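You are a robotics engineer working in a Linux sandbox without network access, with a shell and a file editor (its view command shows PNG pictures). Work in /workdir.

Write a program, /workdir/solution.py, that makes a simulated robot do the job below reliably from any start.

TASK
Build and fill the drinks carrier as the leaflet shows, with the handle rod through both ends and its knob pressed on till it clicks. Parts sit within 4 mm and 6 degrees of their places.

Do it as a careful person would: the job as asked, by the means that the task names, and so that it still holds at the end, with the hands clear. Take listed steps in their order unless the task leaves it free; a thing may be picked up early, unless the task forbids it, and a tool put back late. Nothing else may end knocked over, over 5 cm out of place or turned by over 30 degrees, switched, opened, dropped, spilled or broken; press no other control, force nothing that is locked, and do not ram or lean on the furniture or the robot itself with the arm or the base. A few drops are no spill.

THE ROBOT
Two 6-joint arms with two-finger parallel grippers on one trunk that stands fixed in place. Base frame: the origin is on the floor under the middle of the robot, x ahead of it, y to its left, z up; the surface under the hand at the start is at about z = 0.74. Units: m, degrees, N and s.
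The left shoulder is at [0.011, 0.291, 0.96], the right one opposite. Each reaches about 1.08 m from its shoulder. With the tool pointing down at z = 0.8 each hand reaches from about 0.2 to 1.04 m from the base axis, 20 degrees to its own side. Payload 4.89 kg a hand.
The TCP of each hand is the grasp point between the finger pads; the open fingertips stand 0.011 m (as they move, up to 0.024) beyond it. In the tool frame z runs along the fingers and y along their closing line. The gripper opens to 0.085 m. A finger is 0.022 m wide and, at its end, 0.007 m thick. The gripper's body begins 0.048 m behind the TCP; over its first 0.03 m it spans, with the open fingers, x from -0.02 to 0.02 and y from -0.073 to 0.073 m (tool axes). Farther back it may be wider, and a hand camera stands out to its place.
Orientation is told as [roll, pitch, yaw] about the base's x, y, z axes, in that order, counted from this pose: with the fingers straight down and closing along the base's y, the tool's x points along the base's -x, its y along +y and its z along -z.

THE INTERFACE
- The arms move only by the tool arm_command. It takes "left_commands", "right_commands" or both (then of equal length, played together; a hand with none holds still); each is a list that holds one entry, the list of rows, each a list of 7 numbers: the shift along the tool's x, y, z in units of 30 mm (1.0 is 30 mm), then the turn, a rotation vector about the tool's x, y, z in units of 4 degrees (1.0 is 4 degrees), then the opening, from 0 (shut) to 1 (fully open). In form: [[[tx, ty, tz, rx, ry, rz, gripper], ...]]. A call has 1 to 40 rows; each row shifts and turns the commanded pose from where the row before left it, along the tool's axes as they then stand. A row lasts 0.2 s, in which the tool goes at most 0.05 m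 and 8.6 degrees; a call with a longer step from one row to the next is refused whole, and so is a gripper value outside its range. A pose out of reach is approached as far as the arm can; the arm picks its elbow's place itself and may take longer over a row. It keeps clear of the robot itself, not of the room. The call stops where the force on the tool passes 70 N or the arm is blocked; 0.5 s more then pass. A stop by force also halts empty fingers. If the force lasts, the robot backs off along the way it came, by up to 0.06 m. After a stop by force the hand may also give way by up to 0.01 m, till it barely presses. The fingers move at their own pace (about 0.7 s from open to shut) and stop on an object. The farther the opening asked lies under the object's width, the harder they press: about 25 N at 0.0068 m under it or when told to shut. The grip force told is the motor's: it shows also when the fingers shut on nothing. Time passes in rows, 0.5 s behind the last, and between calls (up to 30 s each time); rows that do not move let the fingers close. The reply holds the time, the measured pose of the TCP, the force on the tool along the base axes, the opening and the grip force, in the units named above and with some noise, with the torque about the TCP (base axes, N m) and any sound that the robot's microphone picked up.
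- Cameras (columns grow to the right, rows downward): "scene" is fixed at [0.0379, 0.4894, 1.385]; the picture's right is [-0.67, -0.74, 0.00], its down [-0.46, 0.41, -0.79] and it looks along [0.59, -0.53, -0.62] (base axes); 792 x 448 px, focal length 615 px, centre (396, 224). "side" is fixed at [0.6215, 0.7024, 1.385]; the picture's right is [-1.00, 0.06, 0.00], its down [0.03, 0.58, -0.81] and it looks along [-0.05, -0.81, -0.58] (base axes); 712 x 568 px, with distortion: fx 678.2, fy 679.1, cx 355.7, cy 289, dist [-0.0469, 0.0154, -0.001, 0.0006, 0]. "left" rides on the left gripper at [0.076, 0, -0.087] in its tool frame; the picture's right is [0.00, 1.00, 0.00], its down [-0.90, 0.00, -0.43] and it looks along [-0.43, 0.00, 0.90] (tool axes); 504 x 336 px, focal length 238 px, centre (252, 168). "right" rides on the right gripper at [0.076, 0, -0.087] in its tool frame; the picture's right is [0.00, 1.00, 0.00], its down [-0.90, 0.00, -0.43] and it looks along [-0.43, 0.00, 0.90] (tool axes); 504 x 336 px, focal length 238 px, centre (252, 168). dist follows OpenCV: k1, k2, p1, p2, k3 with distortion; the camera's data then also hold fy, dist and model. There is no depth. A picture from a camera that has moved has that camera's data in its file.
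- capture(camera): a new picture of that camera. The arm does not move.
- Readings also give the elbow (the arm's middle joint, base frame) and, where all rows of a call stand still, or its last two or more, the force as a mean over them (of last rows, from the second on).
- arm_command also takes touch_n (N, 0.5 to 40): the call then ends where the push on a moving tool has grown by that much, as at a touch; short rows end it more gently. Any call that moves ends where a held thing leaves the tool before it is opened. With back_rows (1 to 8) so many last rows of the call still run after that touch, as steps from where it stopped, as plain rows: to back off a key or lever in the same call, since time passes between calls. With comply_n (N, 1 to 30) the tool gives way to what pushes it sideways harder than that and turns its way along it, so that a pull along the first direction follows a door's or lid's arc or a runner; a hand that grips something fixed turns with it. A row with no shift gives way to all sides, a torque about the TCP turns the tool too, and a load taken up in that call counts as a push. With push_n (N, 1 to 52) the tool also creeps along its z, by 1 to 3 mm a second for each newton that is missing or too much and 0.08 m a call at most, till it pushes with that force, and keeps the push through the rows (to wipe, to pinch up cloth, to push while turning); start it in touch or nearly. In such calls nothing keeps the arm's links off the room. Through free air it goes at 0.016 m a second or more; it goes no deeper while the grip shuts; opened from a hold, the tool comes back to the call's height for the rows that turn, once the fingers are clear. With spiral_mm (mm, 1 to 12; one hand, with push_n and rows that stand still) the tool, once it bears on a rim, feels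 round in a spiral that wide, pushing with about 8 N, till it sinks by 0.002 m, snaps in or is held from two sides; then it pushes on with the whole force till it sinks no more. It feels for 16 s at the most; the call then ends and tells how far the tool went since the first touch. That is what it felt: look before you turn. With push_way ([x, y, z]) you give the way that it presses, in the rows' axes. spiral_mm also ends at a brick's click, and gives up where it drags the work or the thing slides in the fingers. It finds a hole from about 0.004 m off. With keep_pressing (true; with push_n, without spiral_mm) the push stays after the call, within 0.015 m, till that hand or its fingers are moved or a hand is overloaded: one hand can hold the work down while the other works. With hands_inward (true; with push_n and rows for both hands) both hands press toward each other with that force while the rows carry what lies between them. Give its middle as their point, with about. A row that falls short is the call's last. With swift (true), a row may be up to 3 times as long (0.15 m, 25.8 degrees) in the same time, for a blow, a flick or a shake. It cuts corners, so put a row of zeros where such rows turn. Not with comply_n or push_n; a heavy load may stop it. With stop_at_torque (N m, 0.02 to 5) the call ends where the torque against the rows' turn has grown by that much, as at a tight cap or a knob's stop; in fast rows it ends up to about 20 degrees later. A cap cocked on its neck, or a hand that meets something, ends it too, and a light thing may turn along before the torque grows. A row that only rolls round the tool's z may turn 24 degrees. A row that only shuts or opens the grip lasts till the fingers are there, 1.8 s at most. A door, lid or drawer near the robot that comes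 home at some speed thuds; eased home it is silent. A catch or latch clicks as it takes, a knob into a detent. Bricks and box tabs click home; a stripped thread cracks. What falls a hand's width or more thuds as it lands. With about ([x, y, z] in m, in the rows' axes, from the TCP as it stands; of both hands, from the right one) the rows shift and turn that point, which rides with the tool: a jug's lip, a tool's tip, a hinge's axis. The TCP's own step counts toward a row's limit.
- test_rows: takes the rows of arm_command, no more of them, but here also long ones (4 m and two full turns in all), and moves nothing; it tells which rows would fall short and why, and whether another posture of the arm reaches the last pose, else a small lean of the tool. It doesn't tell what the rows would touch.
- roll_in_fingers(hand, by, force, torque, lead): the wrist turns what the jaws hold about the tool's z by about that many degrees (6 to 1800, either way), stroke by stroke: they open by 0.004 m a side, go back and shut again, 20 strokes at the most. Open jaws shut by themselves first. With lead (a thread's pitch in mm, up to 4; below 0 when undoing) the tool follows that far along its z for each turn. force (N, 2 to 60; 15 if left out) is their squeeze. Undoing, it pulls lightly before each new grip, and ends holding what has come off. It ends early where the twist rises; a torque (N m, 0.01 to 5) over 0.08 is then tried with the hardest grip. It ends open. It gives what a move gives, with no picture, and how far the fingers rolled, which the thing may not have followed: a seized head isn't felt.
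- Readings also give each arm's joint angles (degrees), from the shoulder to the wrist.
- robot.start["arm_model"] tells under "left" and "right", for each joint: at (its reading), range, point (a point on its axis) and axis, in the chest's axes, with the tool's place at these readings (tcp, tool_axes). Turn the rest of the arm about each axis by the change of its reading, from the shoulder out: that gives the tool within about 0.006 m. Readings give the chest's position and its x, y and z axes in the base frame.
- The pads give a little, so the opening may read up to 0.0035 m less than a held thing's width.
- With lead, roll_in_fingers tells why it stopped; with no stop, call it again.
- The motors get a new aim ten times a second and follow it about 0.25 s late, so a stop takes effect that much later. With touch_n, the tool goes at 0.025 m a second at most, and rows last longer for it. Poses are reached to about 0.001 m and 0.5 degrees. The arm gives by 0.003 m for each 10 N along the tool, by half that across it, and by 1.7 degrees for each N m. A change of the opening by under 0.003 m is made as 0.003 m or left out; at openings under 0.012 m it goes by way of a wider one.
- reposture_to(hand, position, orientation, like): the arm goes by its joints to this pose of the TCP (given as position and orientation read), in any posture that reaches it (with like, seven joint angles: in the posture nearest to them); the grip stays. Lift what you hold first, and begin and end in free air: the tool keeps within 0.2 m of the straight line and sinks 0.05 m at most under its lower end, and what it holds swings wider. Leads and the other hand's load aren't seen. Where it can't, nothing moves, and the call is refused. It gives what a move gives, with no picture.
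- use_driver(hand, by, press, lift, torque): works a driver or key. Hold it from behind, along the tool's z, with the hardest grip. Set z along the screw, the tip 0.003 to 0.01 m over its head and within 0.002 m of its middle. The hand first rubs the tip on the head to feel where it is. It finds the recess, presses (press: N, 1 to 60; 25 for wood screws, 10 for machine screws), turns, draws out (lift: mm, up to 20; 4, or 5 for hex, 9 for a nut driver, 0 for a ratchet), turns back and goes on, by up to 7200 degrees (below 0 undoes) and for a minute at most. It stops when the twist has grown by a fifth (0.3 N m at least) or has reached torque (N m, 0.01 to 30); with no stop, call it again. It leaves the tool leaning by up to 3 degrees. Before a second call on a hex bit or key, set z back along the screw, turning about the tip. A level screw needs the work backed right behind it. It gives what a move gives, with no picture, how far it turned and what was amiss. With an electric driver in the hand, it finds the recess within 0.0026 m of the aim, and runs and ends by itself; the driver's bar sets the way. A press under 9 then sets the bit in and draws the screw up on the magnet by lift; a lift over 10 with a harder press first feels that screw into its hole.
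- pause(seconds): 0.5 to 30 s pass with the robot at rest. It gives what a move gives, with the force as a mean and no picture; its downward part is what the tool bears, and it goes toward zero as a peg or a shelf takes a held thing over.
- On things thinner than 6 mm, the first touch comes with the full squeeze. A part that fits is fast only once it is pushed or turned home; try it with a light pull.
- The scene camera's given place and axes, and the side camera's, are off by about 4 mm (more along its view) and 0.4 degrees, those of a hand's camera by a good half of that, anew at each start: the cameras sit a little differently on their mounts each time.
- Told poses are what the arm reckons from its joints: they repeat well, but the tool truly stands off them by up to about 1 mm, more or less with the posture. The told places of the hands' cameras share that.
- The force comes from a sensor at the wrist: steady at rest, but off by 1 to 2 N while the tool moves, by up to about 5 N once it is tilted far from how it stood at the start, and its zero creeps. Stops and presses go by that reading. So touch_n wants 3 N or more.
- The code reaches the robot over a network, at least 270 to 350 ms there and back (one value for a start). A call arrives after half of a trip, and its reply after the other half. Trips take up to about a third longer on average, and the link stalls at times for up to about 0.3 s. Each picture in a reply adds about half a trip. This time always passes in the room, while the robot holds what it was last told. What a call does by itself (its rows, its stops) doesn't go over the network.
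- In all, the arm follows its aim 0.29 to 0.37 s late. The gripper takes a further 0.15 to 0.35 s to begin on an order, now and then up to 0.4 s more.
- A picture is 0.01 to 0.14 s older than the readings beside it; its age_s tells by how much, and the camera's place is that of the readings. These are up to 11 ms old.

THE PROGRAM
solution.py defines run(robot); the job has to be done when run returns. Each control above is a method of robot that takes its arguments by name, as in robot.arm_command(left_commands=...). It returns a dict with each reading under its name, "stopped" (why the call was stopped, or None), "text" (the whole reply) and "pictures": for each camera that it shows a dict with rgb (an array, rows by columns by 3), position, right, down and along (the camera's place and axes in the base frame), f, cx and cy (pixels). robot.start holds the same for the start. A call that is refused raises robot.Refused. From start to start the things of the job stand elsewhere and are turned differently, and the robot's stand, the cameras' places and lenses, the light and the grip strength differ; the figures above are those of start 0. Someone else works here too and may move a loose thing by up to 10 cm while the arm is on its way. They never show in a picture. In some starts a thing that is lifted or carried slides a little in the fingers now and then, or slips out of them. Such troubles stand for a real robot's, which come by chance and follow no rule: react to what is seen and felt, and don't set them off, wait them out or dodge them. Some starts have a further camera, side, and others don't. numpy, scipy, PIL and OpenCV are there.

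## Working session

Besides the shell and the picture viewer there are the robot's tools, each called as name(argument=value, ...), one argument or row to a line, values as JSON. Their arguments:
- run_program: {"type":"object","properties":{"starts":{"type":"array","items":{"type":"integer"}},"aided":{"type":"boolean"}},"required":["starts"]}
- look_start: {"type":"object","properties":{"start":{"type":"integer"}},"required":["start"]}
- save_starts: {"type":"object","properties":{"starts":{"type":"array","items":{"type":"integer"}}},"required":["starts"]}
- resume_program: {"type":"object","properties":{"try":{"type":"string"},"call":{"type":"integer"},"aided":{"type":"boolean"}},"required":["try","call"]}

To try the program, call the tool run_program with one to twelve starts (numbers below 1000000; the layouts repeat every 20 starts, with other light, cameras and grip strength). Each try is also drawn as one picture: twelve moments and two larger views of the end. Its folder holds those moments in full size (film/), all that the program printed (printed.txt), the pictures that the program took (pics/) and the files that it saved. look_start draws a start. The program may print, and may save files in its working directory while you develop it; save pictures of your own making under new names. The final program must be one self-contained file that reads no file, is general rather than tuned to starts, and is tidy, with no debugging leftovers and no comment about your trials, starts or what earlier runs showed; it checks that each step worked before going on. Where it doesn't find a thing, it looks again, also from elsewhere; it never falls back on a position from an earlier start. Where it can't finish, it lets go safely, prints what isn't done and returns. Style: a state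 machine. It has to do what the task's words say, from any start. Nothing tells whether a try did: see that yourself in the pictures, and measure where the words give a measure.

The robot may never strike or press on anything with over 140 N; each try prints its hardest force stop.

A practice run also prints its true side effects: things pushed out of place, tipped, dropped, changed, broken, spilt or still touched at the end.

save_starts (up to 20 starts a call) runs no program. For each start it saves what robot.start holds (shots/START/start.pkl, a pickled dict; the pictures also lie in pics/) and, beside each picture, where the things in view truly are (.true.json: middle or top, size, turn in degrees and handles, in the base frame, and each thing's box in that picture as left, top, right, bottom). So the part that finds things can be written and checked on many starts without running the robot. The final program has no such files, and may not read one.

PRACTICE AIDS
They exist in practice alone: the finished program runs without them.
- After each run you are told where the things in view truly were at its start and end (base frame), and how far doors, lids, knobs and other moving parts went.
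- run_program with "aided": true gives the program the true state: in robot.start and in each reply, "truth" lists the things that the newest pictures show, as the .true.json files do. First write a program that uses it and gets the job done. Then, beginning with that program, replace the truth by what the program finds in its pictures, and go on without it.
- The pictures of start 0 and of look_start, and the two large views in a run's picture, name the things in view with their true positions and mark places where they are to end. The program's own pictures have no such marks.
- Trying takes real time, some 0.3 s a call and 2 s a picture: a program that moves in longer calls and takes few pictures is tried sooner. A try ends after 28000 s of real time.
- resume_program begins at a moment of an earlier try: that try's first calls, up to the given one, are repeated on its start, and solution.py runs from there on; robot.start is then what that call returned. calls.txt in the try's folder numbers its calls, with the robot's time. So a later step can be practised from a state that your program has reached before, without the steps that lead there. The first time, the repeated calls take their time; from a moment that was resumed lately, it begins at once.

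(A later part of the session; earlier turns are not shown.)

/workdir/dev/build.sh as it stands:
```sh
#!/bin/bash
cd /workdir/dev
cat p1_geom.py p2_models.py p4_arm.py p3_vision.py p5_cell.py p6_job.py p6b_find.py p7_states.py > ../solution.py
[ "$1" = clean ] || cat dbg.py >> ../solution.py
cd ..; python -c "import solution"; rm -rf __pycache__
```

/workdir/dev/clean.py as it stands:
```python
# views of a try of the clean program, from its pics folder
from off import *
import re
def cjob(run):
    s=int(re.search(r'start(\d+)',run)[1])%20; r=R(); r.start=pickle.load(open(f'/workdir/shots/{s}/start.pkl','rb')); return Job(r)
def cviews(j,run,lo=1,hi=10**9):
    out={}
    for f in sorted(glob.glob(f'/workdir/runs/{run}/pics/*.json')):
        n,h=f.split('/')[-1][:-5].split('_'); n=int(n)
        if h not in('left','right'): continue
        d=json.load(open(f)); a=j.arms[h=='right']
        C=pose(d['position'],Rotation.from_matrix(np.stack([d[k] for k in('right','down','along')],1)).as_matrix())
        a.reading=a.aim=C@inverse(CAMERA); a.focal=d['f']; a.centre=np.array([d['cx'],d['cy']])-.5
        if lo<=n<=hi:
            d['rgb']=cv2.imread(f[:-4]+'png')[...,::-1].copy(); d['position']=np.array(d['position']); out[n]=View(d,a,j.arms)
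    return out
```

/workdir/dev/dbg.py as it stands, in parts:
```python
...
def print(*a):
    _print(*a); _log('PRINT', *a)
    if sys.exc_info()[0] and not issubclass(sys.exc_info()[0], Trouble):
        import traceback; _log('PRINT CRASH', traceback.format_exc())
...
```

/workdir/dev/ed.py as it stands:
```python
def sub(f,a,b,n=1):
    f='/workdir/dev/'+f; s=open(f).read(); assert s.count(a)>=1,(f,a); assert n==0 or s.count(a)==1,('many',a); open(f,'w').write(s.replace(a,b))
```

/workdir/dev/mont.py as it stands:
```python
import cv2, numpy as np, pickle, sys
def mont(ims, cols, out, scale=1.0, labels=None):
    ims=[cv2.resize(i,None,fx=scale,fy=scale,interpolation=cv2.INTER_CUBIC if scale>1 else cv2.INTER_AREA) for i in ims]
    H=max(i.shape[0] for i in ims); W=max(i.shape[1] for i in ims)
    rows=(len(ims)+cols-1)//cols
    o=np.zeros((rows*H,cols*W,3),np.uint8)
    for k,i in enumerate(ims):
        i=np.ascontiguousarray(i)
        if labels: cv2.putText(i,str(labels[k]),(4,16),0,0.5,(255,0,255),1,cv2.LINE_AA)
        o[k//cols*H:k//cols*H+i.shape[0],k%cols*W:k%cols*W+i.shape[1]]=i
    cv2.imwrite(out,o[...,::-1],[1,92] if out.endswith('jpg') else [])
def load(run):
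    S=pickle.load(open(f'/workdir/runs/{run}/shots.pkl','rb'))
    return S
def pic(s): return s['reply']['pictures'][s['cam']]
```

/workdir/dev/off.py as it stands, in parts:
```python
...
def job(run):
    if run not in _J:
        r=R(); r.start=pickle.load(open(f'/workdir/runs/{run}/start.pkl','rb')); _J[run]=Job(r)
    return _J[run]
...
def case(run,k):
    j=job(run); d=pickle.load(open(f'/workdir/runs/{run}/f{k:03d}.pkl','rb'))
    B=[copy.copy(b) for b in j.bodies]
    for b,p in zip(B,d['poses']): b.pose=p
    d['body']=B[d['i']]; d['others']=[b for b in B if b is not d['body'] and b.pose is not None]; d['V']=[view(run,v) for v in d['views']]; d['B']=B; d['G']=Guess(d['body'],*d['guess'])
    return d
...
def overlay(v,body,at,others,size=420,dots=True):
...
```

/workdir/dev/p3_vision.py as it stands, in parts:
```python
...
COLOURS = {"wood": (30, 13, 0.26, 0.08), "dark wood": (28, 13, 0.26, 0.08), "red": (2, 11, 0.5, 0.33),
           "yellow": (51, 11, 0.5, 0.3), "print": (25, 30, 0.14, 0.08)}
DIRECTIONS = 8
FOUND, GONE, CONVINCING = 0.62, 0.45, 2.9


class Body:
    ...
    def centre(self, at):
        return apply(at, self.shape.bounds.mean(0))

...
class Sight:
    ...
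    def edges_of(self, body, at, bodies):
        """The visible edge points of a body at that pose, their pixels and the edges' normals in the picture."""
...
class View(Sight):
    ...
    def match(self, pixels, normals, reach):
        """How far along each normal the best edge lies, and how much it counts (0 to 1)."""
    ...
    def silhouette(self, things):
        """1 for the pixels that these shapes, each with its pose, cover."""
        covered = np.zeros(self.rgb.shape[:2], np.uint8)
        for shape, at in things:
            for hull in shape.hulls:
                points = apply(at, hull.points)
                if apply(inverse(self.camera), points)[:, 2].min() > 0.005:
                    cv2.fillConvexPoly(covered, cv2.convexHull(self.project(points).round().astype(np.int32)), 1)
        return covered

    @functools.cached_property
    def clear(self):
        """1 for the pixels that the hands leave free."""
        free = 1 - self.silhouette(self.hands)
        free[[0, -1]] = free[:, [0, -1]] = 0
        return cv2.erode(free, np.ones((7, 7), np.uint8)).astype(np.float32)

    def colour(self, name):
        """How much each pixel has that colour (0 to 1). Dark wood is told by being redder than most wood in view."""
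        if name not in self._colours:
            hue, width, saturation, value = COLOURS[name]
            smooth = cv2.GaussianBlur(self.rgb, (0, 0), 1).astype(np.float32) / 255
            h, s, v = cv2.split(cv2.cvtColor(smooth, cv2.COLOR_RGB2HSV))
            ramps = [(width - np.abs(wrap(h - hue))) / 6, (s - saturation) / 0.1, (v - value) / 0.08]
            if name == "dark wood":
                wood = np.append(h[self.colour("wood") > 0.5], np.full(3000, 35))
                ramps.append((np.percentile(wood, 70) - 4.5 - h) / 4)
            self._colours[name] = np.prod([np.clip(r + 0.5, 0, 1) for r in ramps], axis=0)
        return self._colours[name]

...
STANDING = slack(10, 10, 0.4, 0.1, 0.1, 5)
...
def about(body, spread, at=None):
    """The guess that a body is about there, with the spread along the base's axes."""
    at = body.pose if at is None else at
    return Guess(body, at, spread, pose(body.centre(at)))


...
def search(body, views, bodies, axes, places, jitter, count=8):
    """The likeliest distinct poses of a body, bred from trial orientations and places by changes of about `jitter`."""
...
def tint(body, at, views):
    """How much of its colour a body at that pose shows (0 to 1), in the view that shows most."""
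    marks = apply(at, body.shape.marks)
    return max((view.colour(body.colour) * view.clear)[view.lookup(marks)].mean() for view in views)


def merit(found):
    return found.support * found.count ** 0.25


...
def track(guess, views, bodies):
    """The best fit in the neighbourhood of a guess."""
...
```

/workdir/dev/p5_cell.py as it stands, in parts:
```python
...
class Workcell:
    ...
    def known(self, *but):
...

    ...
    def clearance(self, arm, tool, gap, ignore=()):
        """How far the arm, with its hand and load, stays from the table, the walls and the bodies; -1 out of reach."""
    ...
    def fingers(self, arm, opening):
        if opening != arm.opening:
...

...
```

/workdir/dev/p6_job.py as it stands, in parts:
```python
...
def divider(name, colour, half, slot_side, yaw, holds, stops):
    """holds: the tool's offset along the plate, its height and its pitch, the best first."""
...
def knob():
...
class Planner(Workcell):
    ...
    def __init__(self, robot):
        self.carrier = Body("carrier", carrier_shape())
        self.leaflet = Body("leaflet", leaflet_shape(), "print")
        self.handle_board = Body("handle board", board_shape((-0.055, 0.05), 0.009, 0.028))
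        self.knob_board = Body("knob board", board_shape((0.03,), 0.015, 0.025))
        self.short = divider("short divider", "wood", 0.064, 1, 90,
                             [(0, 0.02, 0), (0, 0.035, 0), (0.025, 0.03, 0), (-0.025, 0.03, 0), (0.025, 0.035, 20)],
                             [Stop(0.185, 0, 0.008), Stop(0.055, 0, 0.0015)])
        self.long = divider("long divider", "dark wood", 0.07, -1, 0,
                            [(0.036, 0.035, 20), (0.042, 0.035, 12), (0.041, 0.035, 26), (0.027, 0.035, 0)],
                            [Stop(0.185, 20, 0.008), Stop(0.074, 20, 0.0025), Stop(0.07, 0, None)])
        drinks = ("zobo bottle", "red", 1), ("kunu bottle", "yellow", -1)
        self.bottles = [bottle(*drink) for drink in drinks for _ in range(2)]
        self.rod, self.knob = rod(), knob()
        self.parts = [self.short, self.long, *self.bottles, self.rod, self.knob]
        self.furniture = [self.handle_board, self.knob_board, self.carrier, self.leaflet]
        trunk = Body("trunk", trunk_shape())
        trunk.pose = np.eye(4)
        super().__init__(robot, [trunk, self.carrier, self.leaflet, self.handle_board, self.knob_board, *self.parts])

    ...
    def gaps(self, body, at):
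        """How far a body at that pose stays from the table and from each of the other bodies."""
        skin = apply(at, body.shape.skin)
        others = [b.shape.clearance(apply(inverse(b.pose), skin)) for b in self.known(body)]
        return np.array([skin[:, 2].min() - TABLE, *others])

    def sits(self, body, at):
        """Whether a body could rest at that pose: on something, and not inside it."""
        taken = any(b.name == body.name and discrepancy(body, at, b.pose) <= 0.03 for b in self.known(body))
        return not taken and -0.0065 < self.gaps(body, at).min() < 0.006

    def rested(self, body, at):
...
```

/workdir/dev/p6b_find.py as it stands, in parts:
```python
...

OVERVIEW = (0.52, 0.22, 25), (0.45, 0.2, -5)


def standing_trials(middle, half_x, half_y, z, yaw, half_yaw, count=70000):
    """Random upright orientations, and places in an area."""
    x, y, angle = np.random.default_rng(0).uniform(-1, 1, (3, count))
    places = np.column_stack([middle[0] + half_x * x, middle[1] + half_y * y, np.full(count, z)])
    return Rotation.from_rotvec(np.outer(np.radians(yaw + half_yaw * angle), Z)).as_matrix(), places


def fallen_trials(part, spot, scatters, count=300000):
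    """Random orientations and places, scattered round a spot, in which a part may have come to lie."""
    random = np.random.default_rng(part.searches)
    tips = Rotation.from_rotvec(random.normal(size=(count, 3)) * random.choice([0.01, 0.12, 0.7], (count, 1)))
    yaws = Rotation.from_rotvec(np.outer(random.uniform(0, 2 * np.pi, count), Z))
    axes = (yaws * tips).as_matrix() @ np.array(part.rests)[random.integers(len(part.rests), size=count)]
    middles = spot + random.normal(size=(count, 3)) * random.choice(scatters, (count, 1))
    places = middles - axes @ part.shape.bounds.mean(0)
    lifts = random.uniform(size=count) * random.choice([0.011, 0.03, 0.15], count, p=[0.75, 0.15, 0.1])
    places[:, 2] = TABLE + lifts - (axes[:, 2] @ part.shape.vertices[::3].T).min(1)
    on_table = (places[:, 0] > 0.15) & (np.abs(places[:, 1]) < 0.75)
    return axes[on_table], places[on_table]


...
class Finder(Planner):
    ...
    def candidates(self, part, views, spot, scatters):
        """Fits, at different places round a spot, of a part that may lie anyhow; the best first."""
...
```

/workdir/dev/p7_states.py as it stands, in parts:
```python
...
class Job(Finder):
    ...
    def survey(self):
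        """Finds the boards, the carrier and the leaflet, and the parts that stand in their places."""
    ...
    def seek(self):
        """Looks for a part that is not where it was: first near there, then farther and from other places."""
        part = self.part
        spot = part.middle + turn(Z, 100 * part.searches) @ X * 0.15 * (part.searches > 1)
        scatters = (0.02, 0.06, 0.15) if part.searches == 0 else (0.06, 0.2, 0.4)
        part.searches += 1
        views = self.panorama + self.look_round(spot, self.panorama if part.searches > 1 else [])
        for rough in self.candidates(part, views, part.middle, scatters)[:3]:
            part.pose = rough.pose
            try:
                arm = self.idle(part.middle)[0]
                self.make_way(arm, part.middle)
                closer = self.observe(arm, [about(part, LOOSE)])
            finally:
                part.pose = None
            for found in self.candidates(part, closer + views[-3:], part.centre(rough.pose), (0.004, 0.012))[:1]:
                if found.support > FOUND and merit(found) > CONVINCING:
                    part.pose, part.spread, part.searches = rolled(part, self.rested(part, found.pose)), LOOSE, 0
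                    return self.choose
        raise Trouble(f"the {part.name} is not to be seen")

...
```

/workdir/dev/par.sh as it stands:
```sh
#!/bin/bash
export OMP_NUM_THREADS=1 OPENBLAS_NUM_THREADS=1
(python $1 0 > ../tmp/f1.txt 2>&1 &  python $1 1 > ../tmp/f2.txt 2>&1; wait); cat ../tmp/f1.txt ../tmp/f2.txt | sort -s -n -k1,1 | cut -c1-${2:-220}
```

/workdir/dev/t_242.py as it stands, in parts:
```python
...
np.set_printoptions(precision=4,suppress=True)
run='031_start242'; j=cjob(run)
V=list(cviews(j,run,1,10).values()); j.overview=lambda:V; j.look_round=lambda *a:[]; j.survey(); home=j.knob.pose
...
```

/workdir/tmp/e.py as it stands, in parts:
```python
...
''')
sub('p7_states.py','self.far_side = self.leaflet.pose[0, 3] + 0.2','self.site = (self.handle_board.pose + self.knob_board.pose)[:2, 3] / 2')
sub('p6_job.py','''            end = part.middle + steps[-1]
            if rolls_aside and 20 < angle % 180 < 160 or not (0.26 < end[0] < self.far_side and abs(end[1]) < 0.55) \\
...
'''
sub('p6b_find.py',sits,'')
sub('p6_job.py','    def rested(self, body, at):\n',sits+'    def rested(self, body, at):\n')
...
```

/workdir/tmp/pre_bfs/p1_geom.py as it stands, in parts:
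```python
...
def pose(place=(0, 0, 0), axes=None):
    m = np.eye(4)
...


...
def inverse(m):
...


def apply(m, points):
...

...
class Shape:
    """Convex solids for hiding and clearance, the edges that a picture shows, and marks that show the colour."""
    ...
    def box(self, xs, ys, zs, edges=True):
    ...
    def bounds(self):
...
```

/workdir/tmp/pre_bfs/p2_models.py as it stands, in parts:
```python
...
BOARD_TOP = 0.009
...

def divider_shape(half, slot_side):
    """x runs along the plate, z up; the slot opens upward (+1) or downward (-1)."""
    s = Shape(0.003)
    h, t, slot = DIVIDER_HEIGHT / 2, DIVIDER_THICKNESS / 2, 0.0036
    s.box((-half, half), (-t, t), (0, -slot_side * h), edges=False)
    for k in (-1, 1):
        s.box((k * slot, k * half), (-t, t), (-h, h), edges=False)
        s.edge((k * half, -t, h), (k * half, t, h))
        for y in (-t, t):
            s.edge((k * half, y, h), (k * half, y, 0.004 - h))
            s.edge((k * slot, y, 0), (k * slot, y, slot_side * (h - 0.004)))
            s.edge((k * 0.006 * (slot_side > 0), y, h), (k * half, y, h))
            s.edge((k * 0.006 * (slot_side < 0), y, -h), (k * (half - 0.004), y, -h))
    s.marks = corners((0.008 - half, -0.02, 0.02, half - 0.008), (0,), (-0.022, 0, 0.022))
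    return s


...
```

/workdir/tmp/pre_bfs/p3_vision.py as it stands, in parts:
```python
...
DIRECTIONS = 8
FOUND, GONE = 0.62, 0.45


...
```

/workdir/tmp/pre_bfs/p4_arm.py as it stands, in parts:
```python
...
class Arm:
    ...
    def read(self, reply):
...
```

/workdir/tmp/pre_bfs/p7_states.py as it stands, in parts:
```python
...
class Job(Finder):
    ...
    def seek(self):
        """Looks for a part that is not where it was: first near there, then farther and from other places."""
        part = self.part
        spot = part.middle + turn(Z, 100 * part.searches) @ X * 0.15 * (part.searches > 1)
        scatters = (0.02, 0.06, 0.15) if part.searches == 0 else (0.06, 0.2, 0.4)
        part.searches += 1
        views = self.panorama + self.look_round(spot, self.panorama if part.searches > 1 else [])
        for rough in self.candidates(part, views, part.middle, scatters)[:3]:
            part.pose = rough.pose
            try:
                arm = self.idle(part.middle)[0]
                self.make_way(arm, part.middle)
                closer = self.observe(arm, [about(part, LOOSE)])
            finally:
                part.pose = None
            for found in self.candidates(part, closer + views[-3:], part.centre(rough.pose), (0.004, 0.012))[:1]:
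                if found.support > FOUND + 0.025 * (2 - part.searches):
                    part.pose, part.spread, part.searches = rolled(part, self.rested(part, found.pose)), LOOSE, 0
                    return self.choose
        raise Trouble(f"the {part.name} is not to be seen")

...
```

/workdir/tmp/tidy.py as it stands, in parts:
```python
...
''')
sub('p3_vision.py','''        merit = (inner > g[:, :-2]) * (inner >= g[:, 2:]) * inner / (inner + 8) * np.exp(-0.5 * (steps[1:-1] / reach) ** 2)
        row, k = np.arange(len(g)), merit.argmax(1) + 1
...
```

View /workdir/tmp/a.jpg

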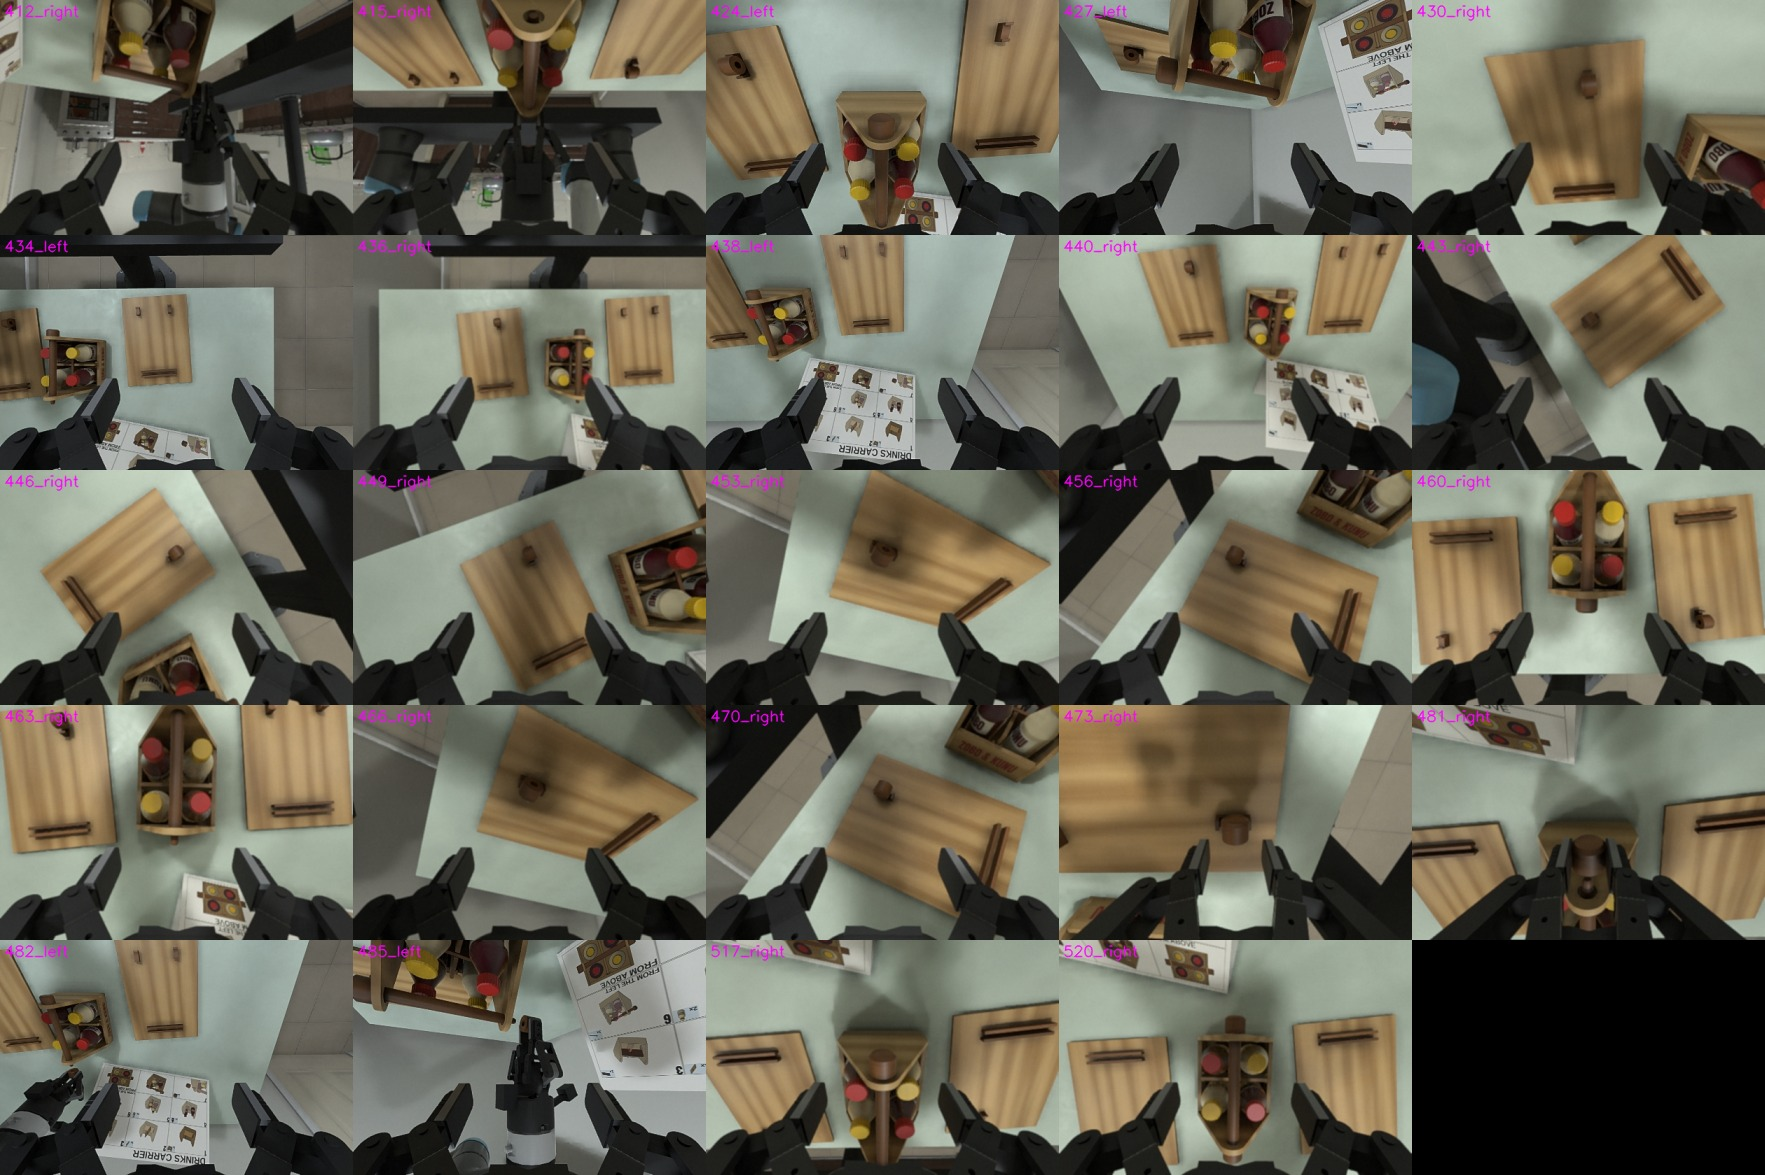

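```bash
cd /workdir/dev; grep -h "fit#.*end knob v\[[0-9]*\]" ../runs/0[12]*/log.txt | awk '{for(i=1;i<=NF;i++) if($i ~ /^0\.[0-9]+\/[0-9]+$/) print $i}' | sort | tr '\n' ' '; echo; cat > t_229.py <<'E'
from clean import *
np.set_printoptions(precision=4,suppress=True); ims=[]; L=[]
for run,ns in (('031_start229',(430,453,456,473)),('031_start242',(472,593,597,475))):
    j=cjob(run); V=list(cviews(j,run,1,10).values()); j.overview=lambda:V; j.look_round=lambda *a:[]; j.survey(); home=j.knob.pose
    for p in j.parts: p.pose=None
    W=cviews(j,run,425,700); k=j.knob
    for n in ns:
        v=W[n]; b=track(about(j.knob_board,STANDING/3),[v],j.known()); keep=j.knob_board.pose; j.knob_board.pose=b.pose
        f=track(about(k,STANDING,b.pose@inverse(keep)@home),[v],j.known())
        P,uv,nn=v.edges_of(k,f.pose,j.known()); off,w=v.match(uv,nn,1.5)
        print(run,n,round(f.support,2),f.count,'board',round(b.support,2),'w',np.percentile(w,[10,25,50,75]),'off',np.percentile(abs(off),[25,50,75,90]),'p70',np.percentile(v.rgb.max(2),70))
        ims.append(overlay(v,k,f.pose,j.known())); L.append(f'{n} {f.support:.2f}'); j.knob_board.pose=keep
mont(ims,4,'/workdir/tmp/a.jpg',1,L)
E
python t_229.py
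```

```text
0.00/0 0.00/0 0.42/96 0.43/97 0.54/73 0.54/73 0.54/73 0.55/60 0.55/73 0.55/73 0.56/60 0.65/62 0.70/98 0.71/97 0.73/68 0.74/67 0.75/58 0.76/58 0.76/69 0.76/71 0.76/73 0.76/98 0.78/96 0.79/63 0.79/96 0.81/58 0.82/73 0.82/73 0.84/58 0.84/62 0.84/63 0.84/63 0.84/65 0.85/58 0.85/59 0.85/65 0.86/57 0.86/58 0.86/59 0.86/59 0.86/59 0.89/60 0.9/180 0.90/60 0.92/64 
031_start229 430 0.42 75 board 0.56 w [0.     0.077  0.34   0.7266] off [0.131  0.5823 1.2525 1.714 ] p70 177.0
031_start229 453 0.55 99 board 0.55 w [0.134  0.4169 0.6587 0.9034] off [0.1344 0.4533 1.0414 1.249 ] p70 155.0
031_start229 456 0.77 60 board 0.59 w [0. 1. 1. 1.] off [0.083  0.2491 0.7589 1.6414] p70 132.0
031_start229 473 0.51 61 board 0.55 w [0.     0.5862 1.     1.    ] off [0.1343 0.9974 1.5198 1.7497] p70 141.0
031_start242 472 0.77 64 board 0.49 w [0.3242 0.6899 1.     1.    ] off [0.1236 0.2508 0.5251 0.9219] p70 150.0
031_start242 593 0.76 99 board 0.61 w [0.4319 0.6827 1.     1.    ] off [0.123  0.3204 0.6    0.8952] p70 103.0
031_start242 597 0.78 61 board 0.5 w [0.3468 0.6254 1.     1.    ] off [0.1209 0.2136 0.4738 0.7356] p70 102.0
031_start242 475 0.66 60 board 0.59 w [0.5495 0.9203 1.     1.    ] off [0.1554 0.3873 1.2024 1.3274] p70 76.0
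```

View /workdir/tmp/a.jpg

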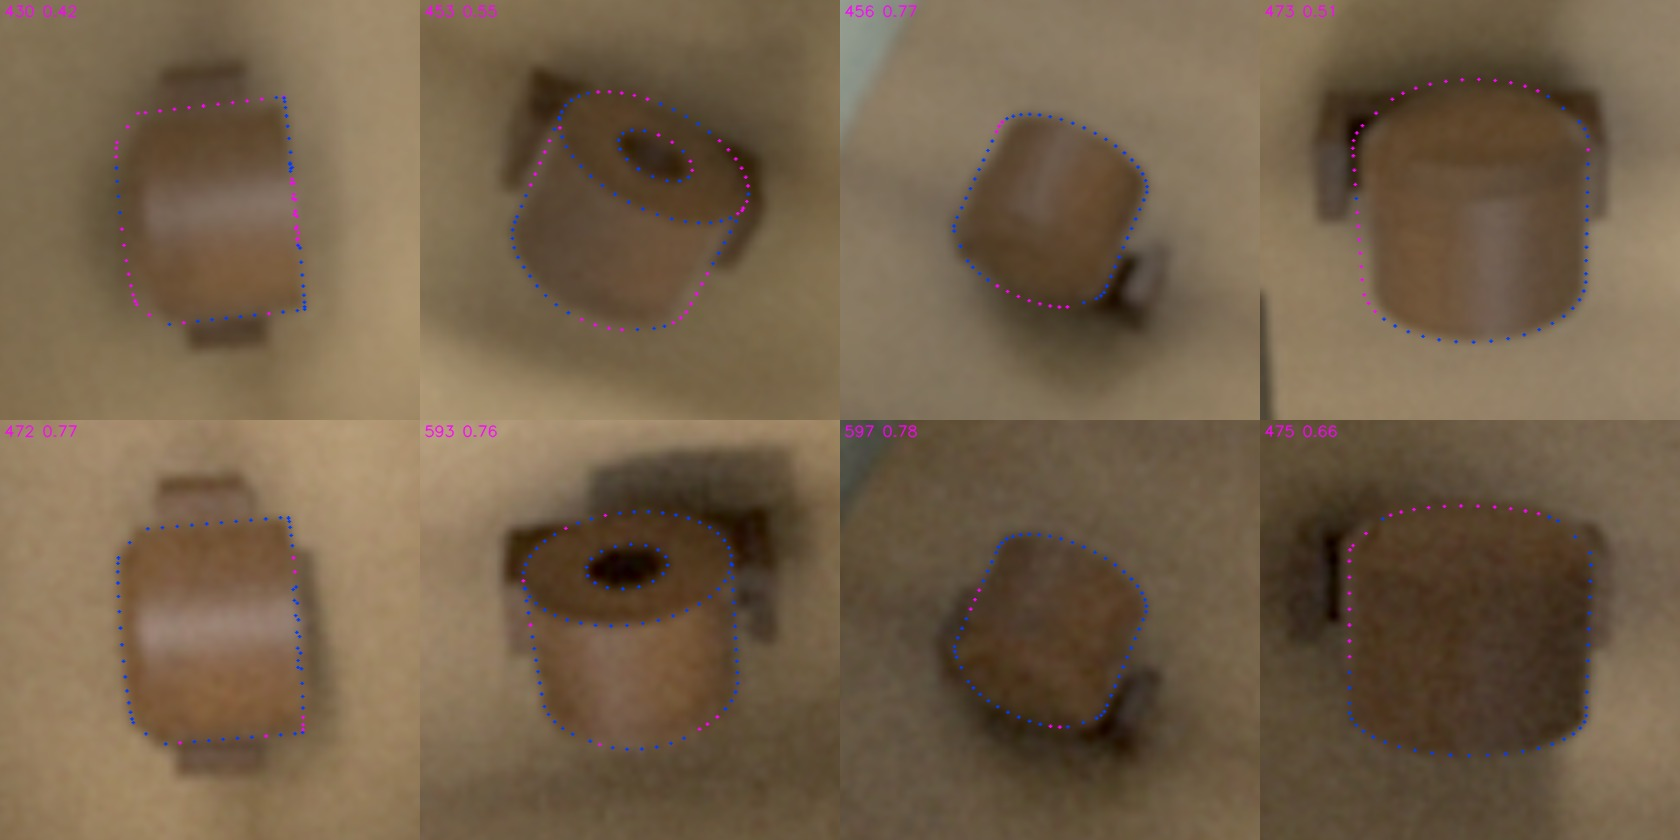

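```bash
cd /workdir/dev; cat > t_wb.py <<'E'
from clean import *
D={**pickle.load(open('../tmp/tint0.pkl','rb')),**pickle.load(open('../tmp/tint1.pkl','rb'))}
rows=[]
for run,d in sorted(D.items()):
    j=cjob(run); V=list(cviews(j,run,1,10).values())
    for b,p in zip(j.bodies,d['poses']): b.pose=p
    B=j.furniture+j.parts
    def tints(): return [[tint(b,b.pose,vs) for b in B] for vs in (V,V[::2],V[1::2])]
    t0=tints(); G=[]
    for v in V:
        m=cv2.erode(v.silhouette(v.hands),np.ones((9,9),np.uint8))>0
        g=np.median(v.rgb[m],0)+1.; G.append(g/g.mean())
        v.rgb=np.clip(v.rgb/(G[-1]/np.array([.98,.99,1.03])),0,255).astype(np.uint8); v._colours={}
    t1=tints(); rows.append((t0,t1,G))
    print(run,np.round(G[2],2),np.round(G[0],2),np.round(G[3],2),'leaf %.2f -> %.2f'%(t0[0][3],t1[0][3]),'min other %.2f -> %.2f'%(min(np.delete(t0[0],3)),min(np.delete(t1[0],3))))
print(np.mean([r[2] for r in rows],(0,1)),np.std([r[2] for r in rows],(0,1)))
for k in (0,1): print(np.min([r[k][0] for r in rows],0),np.mean([r[k][0] for r in rows],0))
E
python t_wb.py
```

```text
016_start100 [1.06 1.   0.94] [1.06 0.98 0.96] [1.08 1.   0.92] leaf 0.81 -> 0.68 min other 1.00 -> 1.00
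016_start103 [1.07 1.   0.93] [1.04 1.01 0.95] [1.09 1.01 0.9 ] leaf 0.93 -> 0.68 min other 0.75 -> 0.92
016_start106 [1.05 1.   0.95] [1.06 0.99 0.95] [1.05 1.   0.95] leaf 0.95 -> 0.82 min other 0.86 -> 0.95
016_start109 [1.01 1.01 0.98] [0.99 1.01 0.99] [1. 1. 1.] leaf 0.70 -> 0.64 min other 0.97 -> 0.95
017_start101 [0.92 1.02 1.06] [0.92 1.02 1.07] [1.01 1.01 0.97] leaf 0.50 -> 0.70 min other 0.94 -> 0.85
017_start104 [0.99 1.02 0.99] [0.98 1.01 1.01] [0.99 1.03 0.99] leaf 0.73 -> 0.60 min other 0.93 -> 0.66
017_start107 [1.03 1.   0.97] [1.03 0.99 0.98] [1.02 1.02 0.95] leaf 0.89 -> 0.78 min other 0.88 -> 0.86
017_start110 [1.02 1.02 0.96] [1.02 1.02 0.95] [1.05 1.02 0.93] leaf 0.94 -> 0.79 min other 0.94 -> 0.86
018_start105 [0.94 1.03 1.03] [0.95 1.01 1.03] [0.99 1.02 0.99] leaf 0.61 -> 0.76 min other 0.84 -> 0.88
018_start111 [1. 1. 1.] [1.01 1.01 0.99] [1.04 1.01 0.94] leaf 0.68 -> 0.58 min other 1.00 -> 0.98
018_start112 [0.97 1.   1.03] [0.97 1.01 1.01] [0.98 1.01 1.01] leaf 0.70 -> 0.72 min other 0.94 -> 0.94
018_start115 [0.98 1.01 1.01] [0.97 1.03 1.  ] [1.04 1.   0.96] leaf 0.69 -> 0.66 min other 0.97 -> 0.96
018_start118 [1.03 1.03 0.94] [1.01 1.03 0.96] [0.98 1.05 0.98] leaf 0.73 -> 0.64 min other 0.90 -> 0.89
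020_start202 [1.1  1.01 0.89] [1.07 1.01 0.92] [1.04 1.04 0.92] leaf 0.99 -> 0.70 min other 0.91 -> 0.87
020_start208 [0.94 1.01 1.05] [0.96 1.02 1.02] [0.95 1.05 1.  ] leaf 0.71 -> 0.86 min other 0.99 -> 0.88
020_start213 [1.05 1.   0.95] [1.04 1.01 0.95] [1.06 1.03 0.91] leaf 0.94 -> 0.68 min other 1.00 -> 1.00
020_start214 [1.01 1.01 0.97] [0.99 1.02 0.99] [1.02 1.02 0.96] leaf 0.77 -> 0.63 min other 0.96 -> 0.95
020_start216 [0.99 1.02 0.99] [0.98 1.02 1.  ] [0.99 1.03 0.99] leaf 0.86 -> 0.76 min other 0.95 -> 0.93
020_start217 [1.06 1.02 0.91] [1.05 1.02 0.92] [1.05 1.05 0.91] leaf 0.74 -> 0.52 min other 0.95 -> 0.88
021_start219 [0.91 1.03 1.06] [0.92 1.03 1.05] [0.93 1.05 1.02] leaf 0.38 -> 0.83 min other 0.76 -> 0.97
021_start220 [0.93 1.03 1.03] [0.93 1.02 1.05] [0.93 1.03 1.03] leaf 0.56 -> 0.70 min other 0.85 -> 0.95
021_start221 [1.05 1.02 0.93] [1.03 1.03 0.94] [1.07 1.04 0.89] leaf 0.77 -> 0.57 min other 0.94 -> 0.89
021_start223 [1.02 1.02 0.96] [1.02 1.04 0.94] [0.94 1.06 1.  ] leaf 0.94 -> 0.74 min other 0.94 -> 0.85
021_start224 [0.97 1.02 1.02] [0.96 0.99 1.05] [0.97 1.03 1.  ] leaf 0.60 -> 0.59 min other 0.94 -> 0.83
021_start225 [0.93 1.01 1.06] [0.93 0.99 1.07] [1.03 1.   0.97] leaf 0.67 -> 0.71 min other 0.82 -> 0.80
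021_start226 [1.06 1.02 0.92] [1.04 1.02 0.95] [1.04 1.04 0.92] leaf 0.96 -> 0.70 min other 1.00 -> 0.99
022_start127 [0.98 1.01 1.01] [0.99 1.01 1.01] [1. 1. 1.] leaf 0.77 -> 0.74 min other 0.88 -> 0.88
022_start128 [1.01 1.01 0.97] [1.   1.03 0.97] [0.98 1.03 0.98] leaf 0.92 -> 0.75 min other 1.00 -> 0.99
022_start133 [1.03 1.03 0.94] [1.01 1.04 0.95] [1.03 1.03 0.93] leaf 0.95 -> 0.80 min other 0.98 -> 0.90
022_start134 [1.02 1.02 0.97] [1.02 1.02 0.96] [1.05 1.01 0.94] leaf 0.74 -> 0.69 min other 0.95 -> 0.94
022_start136 [1.02 1.02 0.96] [1.01 1.01 0.97] [1.09 1.03 0.88] leaf 0.95 -> 0.78 min other 1.00 -> 0.90
022_start137 [1.01 1.01 0.98] [1.01 1.01 0.97] [1.04 1.   0.96] leaf 0.74 -> 0.64 min other 0.87 -> 0.83
031_start229 [0.96 1.   1.04] [0.95 1.01 1.04] [1.02 1.02 0.97] leaf 0.63 -> 0.65 min other 0.99 -> 0.95
031_start230 [0.97 1.03 1.  ] [0.96 1.03 1.01] [0.99 1.04 0.97] leaf 0.82 -> 0.79 min other 0.93 -> 0.97
031_start231 [1.05 0.99 0.96] [1.05 0.98 0.98] [1.12 1.   0.88] leaf 0.75 -> 0.58 min other 0.80 -> 0.92
031_start232 [0.97 1.03 1.  ] [0.97 1.01 1.01] [1.02 1.02 0.97] leaf 0.75 -> 0.70 min other 0.94 -> 0.70
031_start238 [1.03 1.01 0.96] [1.02 1.02 0.97] [1.04 1.02 0.93] leaf 0.73 -> 0.59 min other 0.88 -> 0.55
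031_start240 [0.9  0.98 1.12] [0.91 0.99 1.1 ] [0.97 1.01 1.01] leaf 0.27 -> 0.77 min other 0.99 -> 0.97
031_start242 [1.02 0.99 0.99] [1.02 0.99 0.99] [1.07 1.03 0.91] leaf 0.94 -> 0.84 min other 0.60 -> 0.75
031_start245 [0.99 1.02 0.99] [0.98 1.01 1.01] [1.03 1.03 0.94] leaf 0.78 -> 0.74 min other 0.91 -> 0.85
[1.   1.01 0.98] [0.04 0.02 0.04]
[0.77 0.76 0.83 0.27 1.   0.8  1.   1.   0.6  0.75 1.   0.98] [0.97 0.97 0.99 0.76 1.   0.98 1.   1.   0.99 0.98 1.   1.  ]
[0.86 0.73 0.96 0.52 1.   0.66 1.   1.   0.55 0.75 1.   0.88] [0.97 0.97 1.   0.7  1.   0.93 1.   1.   0.99 0.99 1.   0.99]
```

```bash
cd /workdir/dev; python - <<'E'
from ed import sub
sub('p3_vision.py','FOUND, GONE, CONVINCING = 0.62, 0.45, 2.9\n','FOUND, GONE = 0.62, 0.45\n')
sub('p3_vision.py','DIRECTIONS = 8\n','FINGER_GREY = np.float32([1.02, 1.01, 0.97])\nDIRECTIONS = 8\n')
sub('p3_vision.py','''    def colour(self, name):
''','''    @functools.cached_property
    def hsv(self):
        """Hue, saturation and value, without the colour cast that shows on the grey fingers."""
        smooth = cv2.GaussianBlur(self.rgb.astype(np.float32) / 255, (0, 0), 1)
        grey = np.median(smooth[self.silhouette(self.hands) > 0], axis=0) + np.float32(0.004)
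        return cv2.split(cv2.cvtColor(smooth * FINGER_GREY * grey.mean() / grey, cv2.COLOR_RGB2HSV))

    def colour(self, name):
''')
sub('p3_vision.py','''            hue, width, saturation, value = COLOURS[name]
            smooth = cv2.GaussianBlur(self.rgb, (0, 0), 1).astype(np.float32) / 255
            h, s, v = cv2.split(cv2.cvtColor(smooth, cv2.COLOR_RGB2HSV))
''','''            (hue, width, saturation, value), (h, s, v) = COLOURS[name], self.hsv
''')
sub('p7_states.py','''                if found.support > FOUND and merit(found) > CONVINCING:
''','''                if found.support > FOUND + 0.025 * (2 - part.searches):
''')
sub('p6b_find.py','''OVERVIEW = (0.52, 0.22, 25), (0.45, 0.2, -5)
''','''OVERVIEW = (0.52, 0.22, 25), (0.45, 0.2, -5)
DICE = np.random.default_rng(0)
''')
sub('p6b_find.py','x, y, angle = np.random.default_rng(0).uniform(-1, 1, (3, count))','x, y, angle = DICE.uniform(-1, 1, (3, count))')
sub('p6b_find.py','''    random = np.random.default_rng(part.searches)
    tips = Rotation.from_rotvec(random.normal(size=(count, 3)) * random.choice([0.01, 0.12, 0.7], (count, 1)))
    yaws = Rotation.from_rotvec(np.outer(random.uniform(0, 2 * np.pi, count), Z))
    axes = (yaws * tips).as_matrix() @ np.array(part.rests)[random.integers(len(part.rests), size=count)]
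    middles = spot + random.normal(size=(count, 3)) * random.choice(scatters, (count, 1))
    places = middles - axes @ part.shape.bounds.mean(0)
    lifts = random.uniform(size=count) * random.choice([0.011, 0.03, 0.15], count, p=[0.75, 0.15, 0.1])
''','''    tips = Rotation.from_rotvec(DICE.normal(size=(count, 3)) * DICE.choice([0.01, 0.12, 0.7], (count, 1)))
    yaws = Rotation.from_rotvec(np.outer(DICE.uniform(0, 2 * np.pi, count), Z))
    axes = (yaws * tips).as_matrix() @ np.array(part.rests)[DICE.integers(len(part.rests), size=count)]
    middles = spot + DICE.normal(size=(count, 3)) * DICE.choice(scatters, (count, 1))
    places = middles - axes @ part.shape.bounds.mean(0)
    lifts = DICE.uniform(size=count) * DICE.choice([0.011, 0.03, 0.15], count, p=[0.75, 0.15, 0.1])
''')
sub('p6_job.py','''        return not taken and -0.0065 < self.gaps(body, at).min() < 0.006
''','''        skin = apply(at, body.shape.skin)
        sunk = any(UNDER_BOARD.clearance(apply(inverse(board.pose), skin)) < -0.0065
                   for board in (self.handle_board, self.knob_board) if board in self.known(body) and body in self.parts)
        return not taken and not sunk and -0.0065 < self.gaps(body, at).min() < 0.006
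''')
sub('p2_models.py','''def divider_shape(half, slot_side):''','''def plinth_shape():
    """A board together with the table under it."""
    s = Shape()
    s.box((-0.15, 0.15), (-0.11, 0.11), (-0.05, BOARD_TOP), edges=False)
    return s


def divider_shape(half, slot_side):''')
sub('p6_job.py','''        skin = apply(at, body.shape.skin)
        sunk = any(UNDER_BOARD.clearance(apply(inverse(board.pose), skin)) < -0.0065
                   for board in (self.handle_board, self.knob_board) if board in self.known(body) and body in self.parts)
        return not taken and not sunk and -0.0065 < self.gaps(body, at).min() < 0.006
''','''        boards = [b for b in self.known(body) if b in (self.handle_board, self.knob_board)]
        gaps = [self.plinth.clearance(apply(inverse(board.pose) @ at, body.shape.skin)) for board in boards]
        return not taken and -0.0065 < min(*self.gaps(body, at), *gaps) < 0.006
''')
sub('p6_job.py','''        self.short = divider("short divider"''','''        self.plinth = plinth_shape()
        self.short = divider("short divider"''')
E
cat > t_wb.py <<'E'
from clean import *
D={**pickle.load(open('../tmp/tint0.pkl','rb')),**pickle.load(open('../tmp/tint1.pkl','rb'))}
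rows=[]
for run,d in sorted(D.items()):
    j=cjob(run); V=list(cviews(j,run,1,10).values())
    for b,p in zip(j.bodies,d['poses']): b.pose=p
    B=j.furniture+j.parts; rows.append([tint(b,b.pose,V) for b in B])
    bad=[b.name for b in B if not j.sits(b,b.pose)]
    if bad: print(run,bad)
print(np.sort(rows,0)[:3],np.mean(rows,0))
E
python t_wb.py; python t_240.py; cat t_drop.py
```

```text
[[0.88 0.83 0.97 0.6  1.   0.9  1.   1.   0.8  0.84 1.   1.  ]
 [0.88 0.92 1.   0.7  1.   0.91 1.   1.   0.93 0.92 1.   1.  ]
 [0.94 0.92 1.   0.7  1.   0.92 1.   1.   0.97 0.93 1.   1.  ]] [0.98 0.99 1.   0.82 1.   0.98 1.   1.   0.99 0.99 1.   1.  ]
4 [0.824 0.071 0.74 ] 15.287561485977344 0.82 129 [0.04, 0.0, 0.79, 0.39] 2.509956716356676e-05
4 [0.824 0.071 0.74 ] 15.317696848803662 0.82 129 [0.04, 0.0, 0.79, 0.39] 5.628560770465363e-06
4 [0.824 0.071 0.74 ] 15.315559678255845 0.82 129 [0.04, 0.0, 0.79, 0.39] 1.3331463766252938e-05
4 [ 0.517 -0.013  0.74 ] 0.4091458873562024 0.25 280 [0.7, 0.63, 0.8, 0.59] -0.004318554621094872
from dd import *
A=list(drops()); part=int(sys.argv[1]); only=[int(x) for x in sys.argv[2:]]
for n,(run,k) in enumerate(A):
    if (only and n not in only) or (not only and n%2!=part): continue
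    d=realistic(n); j=d['j']; b=d['body']; t0=time.process_time()
    C=j.candidates(b,d['V'],b.middle,(0.02,0.06,0.15)); C=(C and j.candidates(b,d['V'][-3:],b.centre(C[0].pose),(0.004,0.012))[:1])+C
    ts=[t for t in d['truth'] if t['name'].endswith(b.name)]
    txt=''
    for f in C[:2]:
        c=apply(f.pose,b.shape.bounds.mean(0)); t=min(ts,key=lambda t:np.linalg.norm(c-t['centre'])) if ts else dict(centre=[0,0,0],tilt=0)
        txt+=f" | {f.support:.2f}/{f.count} m{merit(f):.2f} t{tint(b,f.pose,d['V']):.1f} e{1000*np.linalg.norm(c-t['centre']):.0f} tilt {np.degrees(np.arccos(min(1,f.pose[2,2]))):.0f}/{t['tilt']:.0f}"
    print(n,run[9:],k,b.name[:6],len(d['V']),txt or [t['centre'] for t in ts],f'{time.process_time()-t0:.0f}s',flush=True)
    pickle.dump([f.pose for f in C],open(f'/workdir/tmp/cand{n}.pkl','wb'))
```

```bash
cd /workdir/dev; cat > t_seeks.py <<'E'
from off import *
import re
C=[]
for f in sorted(glob.glob('/workdir/runs/02[239]_*/log.txt')):
    run=f.split('/')[-2]; L=open(f).read().splitlines(); n=0
    for a,l in zip(L,L[1:]):
        m=re.search(r'cand#(\d+) (.*) v\[(.*?)\] ([\d.]+)/(\d+) .* err \[(.*?)\]',l)
        if m and 'SEEK' in a:
            e=np.linalg.norm(np.array(m[6].split(),float)); n+=e>20
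            if e<20 or n<=4: C.append((run,int(m[1]),m[4],e))
for i,(run,k,sup,e) in enumerate(C):
    if i%2!=int(sys.argv[1]): continue
    d=case(run,k); j=job(run)
    for b,p in zip(j.bodies,d['B']): b.pose=p.pose
    b=j.bodies[d['i']]; b.pose=None
    spot=b.centre(d['found'])+[.05,-.04,0]
    F=j.candidates(b,d['V'],spot,(0.02,0.06,0.15))[:3]
    print(i,run,k,b.name,'was',sup,f'{e:.0f}','now',[f"{f.support:.2f}/{f.count} e{1000*np.linalg.norm(b.centre(f.pose)-d['truth']['centre']):.0f}" for f in F],flush=True)
E
(./par.sh t_seeks.py > ../tmp/seeks.txt 2>&1 &); ./build.sh; rm -f ../log.txt; awk 'length>120' p*.py
```

```text
(no output)
```

run_program(
  starts=[242],
  aided=true,
)

```text
start 242: the program ran to its end; ended at 995 s after 427 calls; force stops 0; side effects: none; picture: runs/032_start242/film.png
truly, at the start (base frame, m): drinks carrier middle [0.405, -0.042, 0.824], turned -107.0 degrees; short divider middle [0.48, -0.285, 0.779], turned -86.0 degrees; long divider middle [0.483, 0.223, 0.779], turned -87.0 degrees; zobo bottle middle [0.337, 0.274, 0.81], turned 60.0 degrees; zobo bottle middle [0.4, 0.169, 0.81], turned 49.0 degrees; kunu bottle middle [0.336, -0.256, 0.81], turned -171.0 degrees; kunu bottle middle [0.347, -0.372, 0.81], turned -154.0 degrees; handle rod middle [0.272, 0.212, 0.771], turned 3.0 degrees; end knob middle [0.267, -0.271, 0.771], turned 4.0 degrees; carrier leaflet middle [0.689, 0.182, 0.873], turned -85.0 degrees; handle board middle [0.373, 0.217, 0.754], turned -87.0 degrees; knob board middle [0.371, -0.293, 0.753], turned -86.0 degrees
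truly, at the end (base frame, m): drinks carrier middle [0.405, -0.041, 0.824], turned -107.0 degrees; short divider middle [0.404, -0.041, 0.778], turned -17.0 degrees; long divider middle [0.405, -0.041, 0.778], turned -107.0 degrees; zobo bottle middle [0.427, -0.086, 0.809], turned -46.0 degrees; zobo bottle middle [0.384, 0.006, 0.809], turned -28.0 degrees; kunu bottle middle [0.362, -0.066, 0.809], turned -100.0 degrees; kunu bottle middle [0.449, -0.016, 0.809], turned -49.0 degrees; handle rod middle [0.406, -0.039, 0.889], turned -17.0 degrees; end knob middle [0.378, -0.129, 0.889], turned -17.0 degrees; knob board middle [0.37, -0.293, 0.753], turned -86.0 degrees; handle board middle [0.373, 0.217, 0.754], turned -87.0 degrees
The carrier is built and filled.
```

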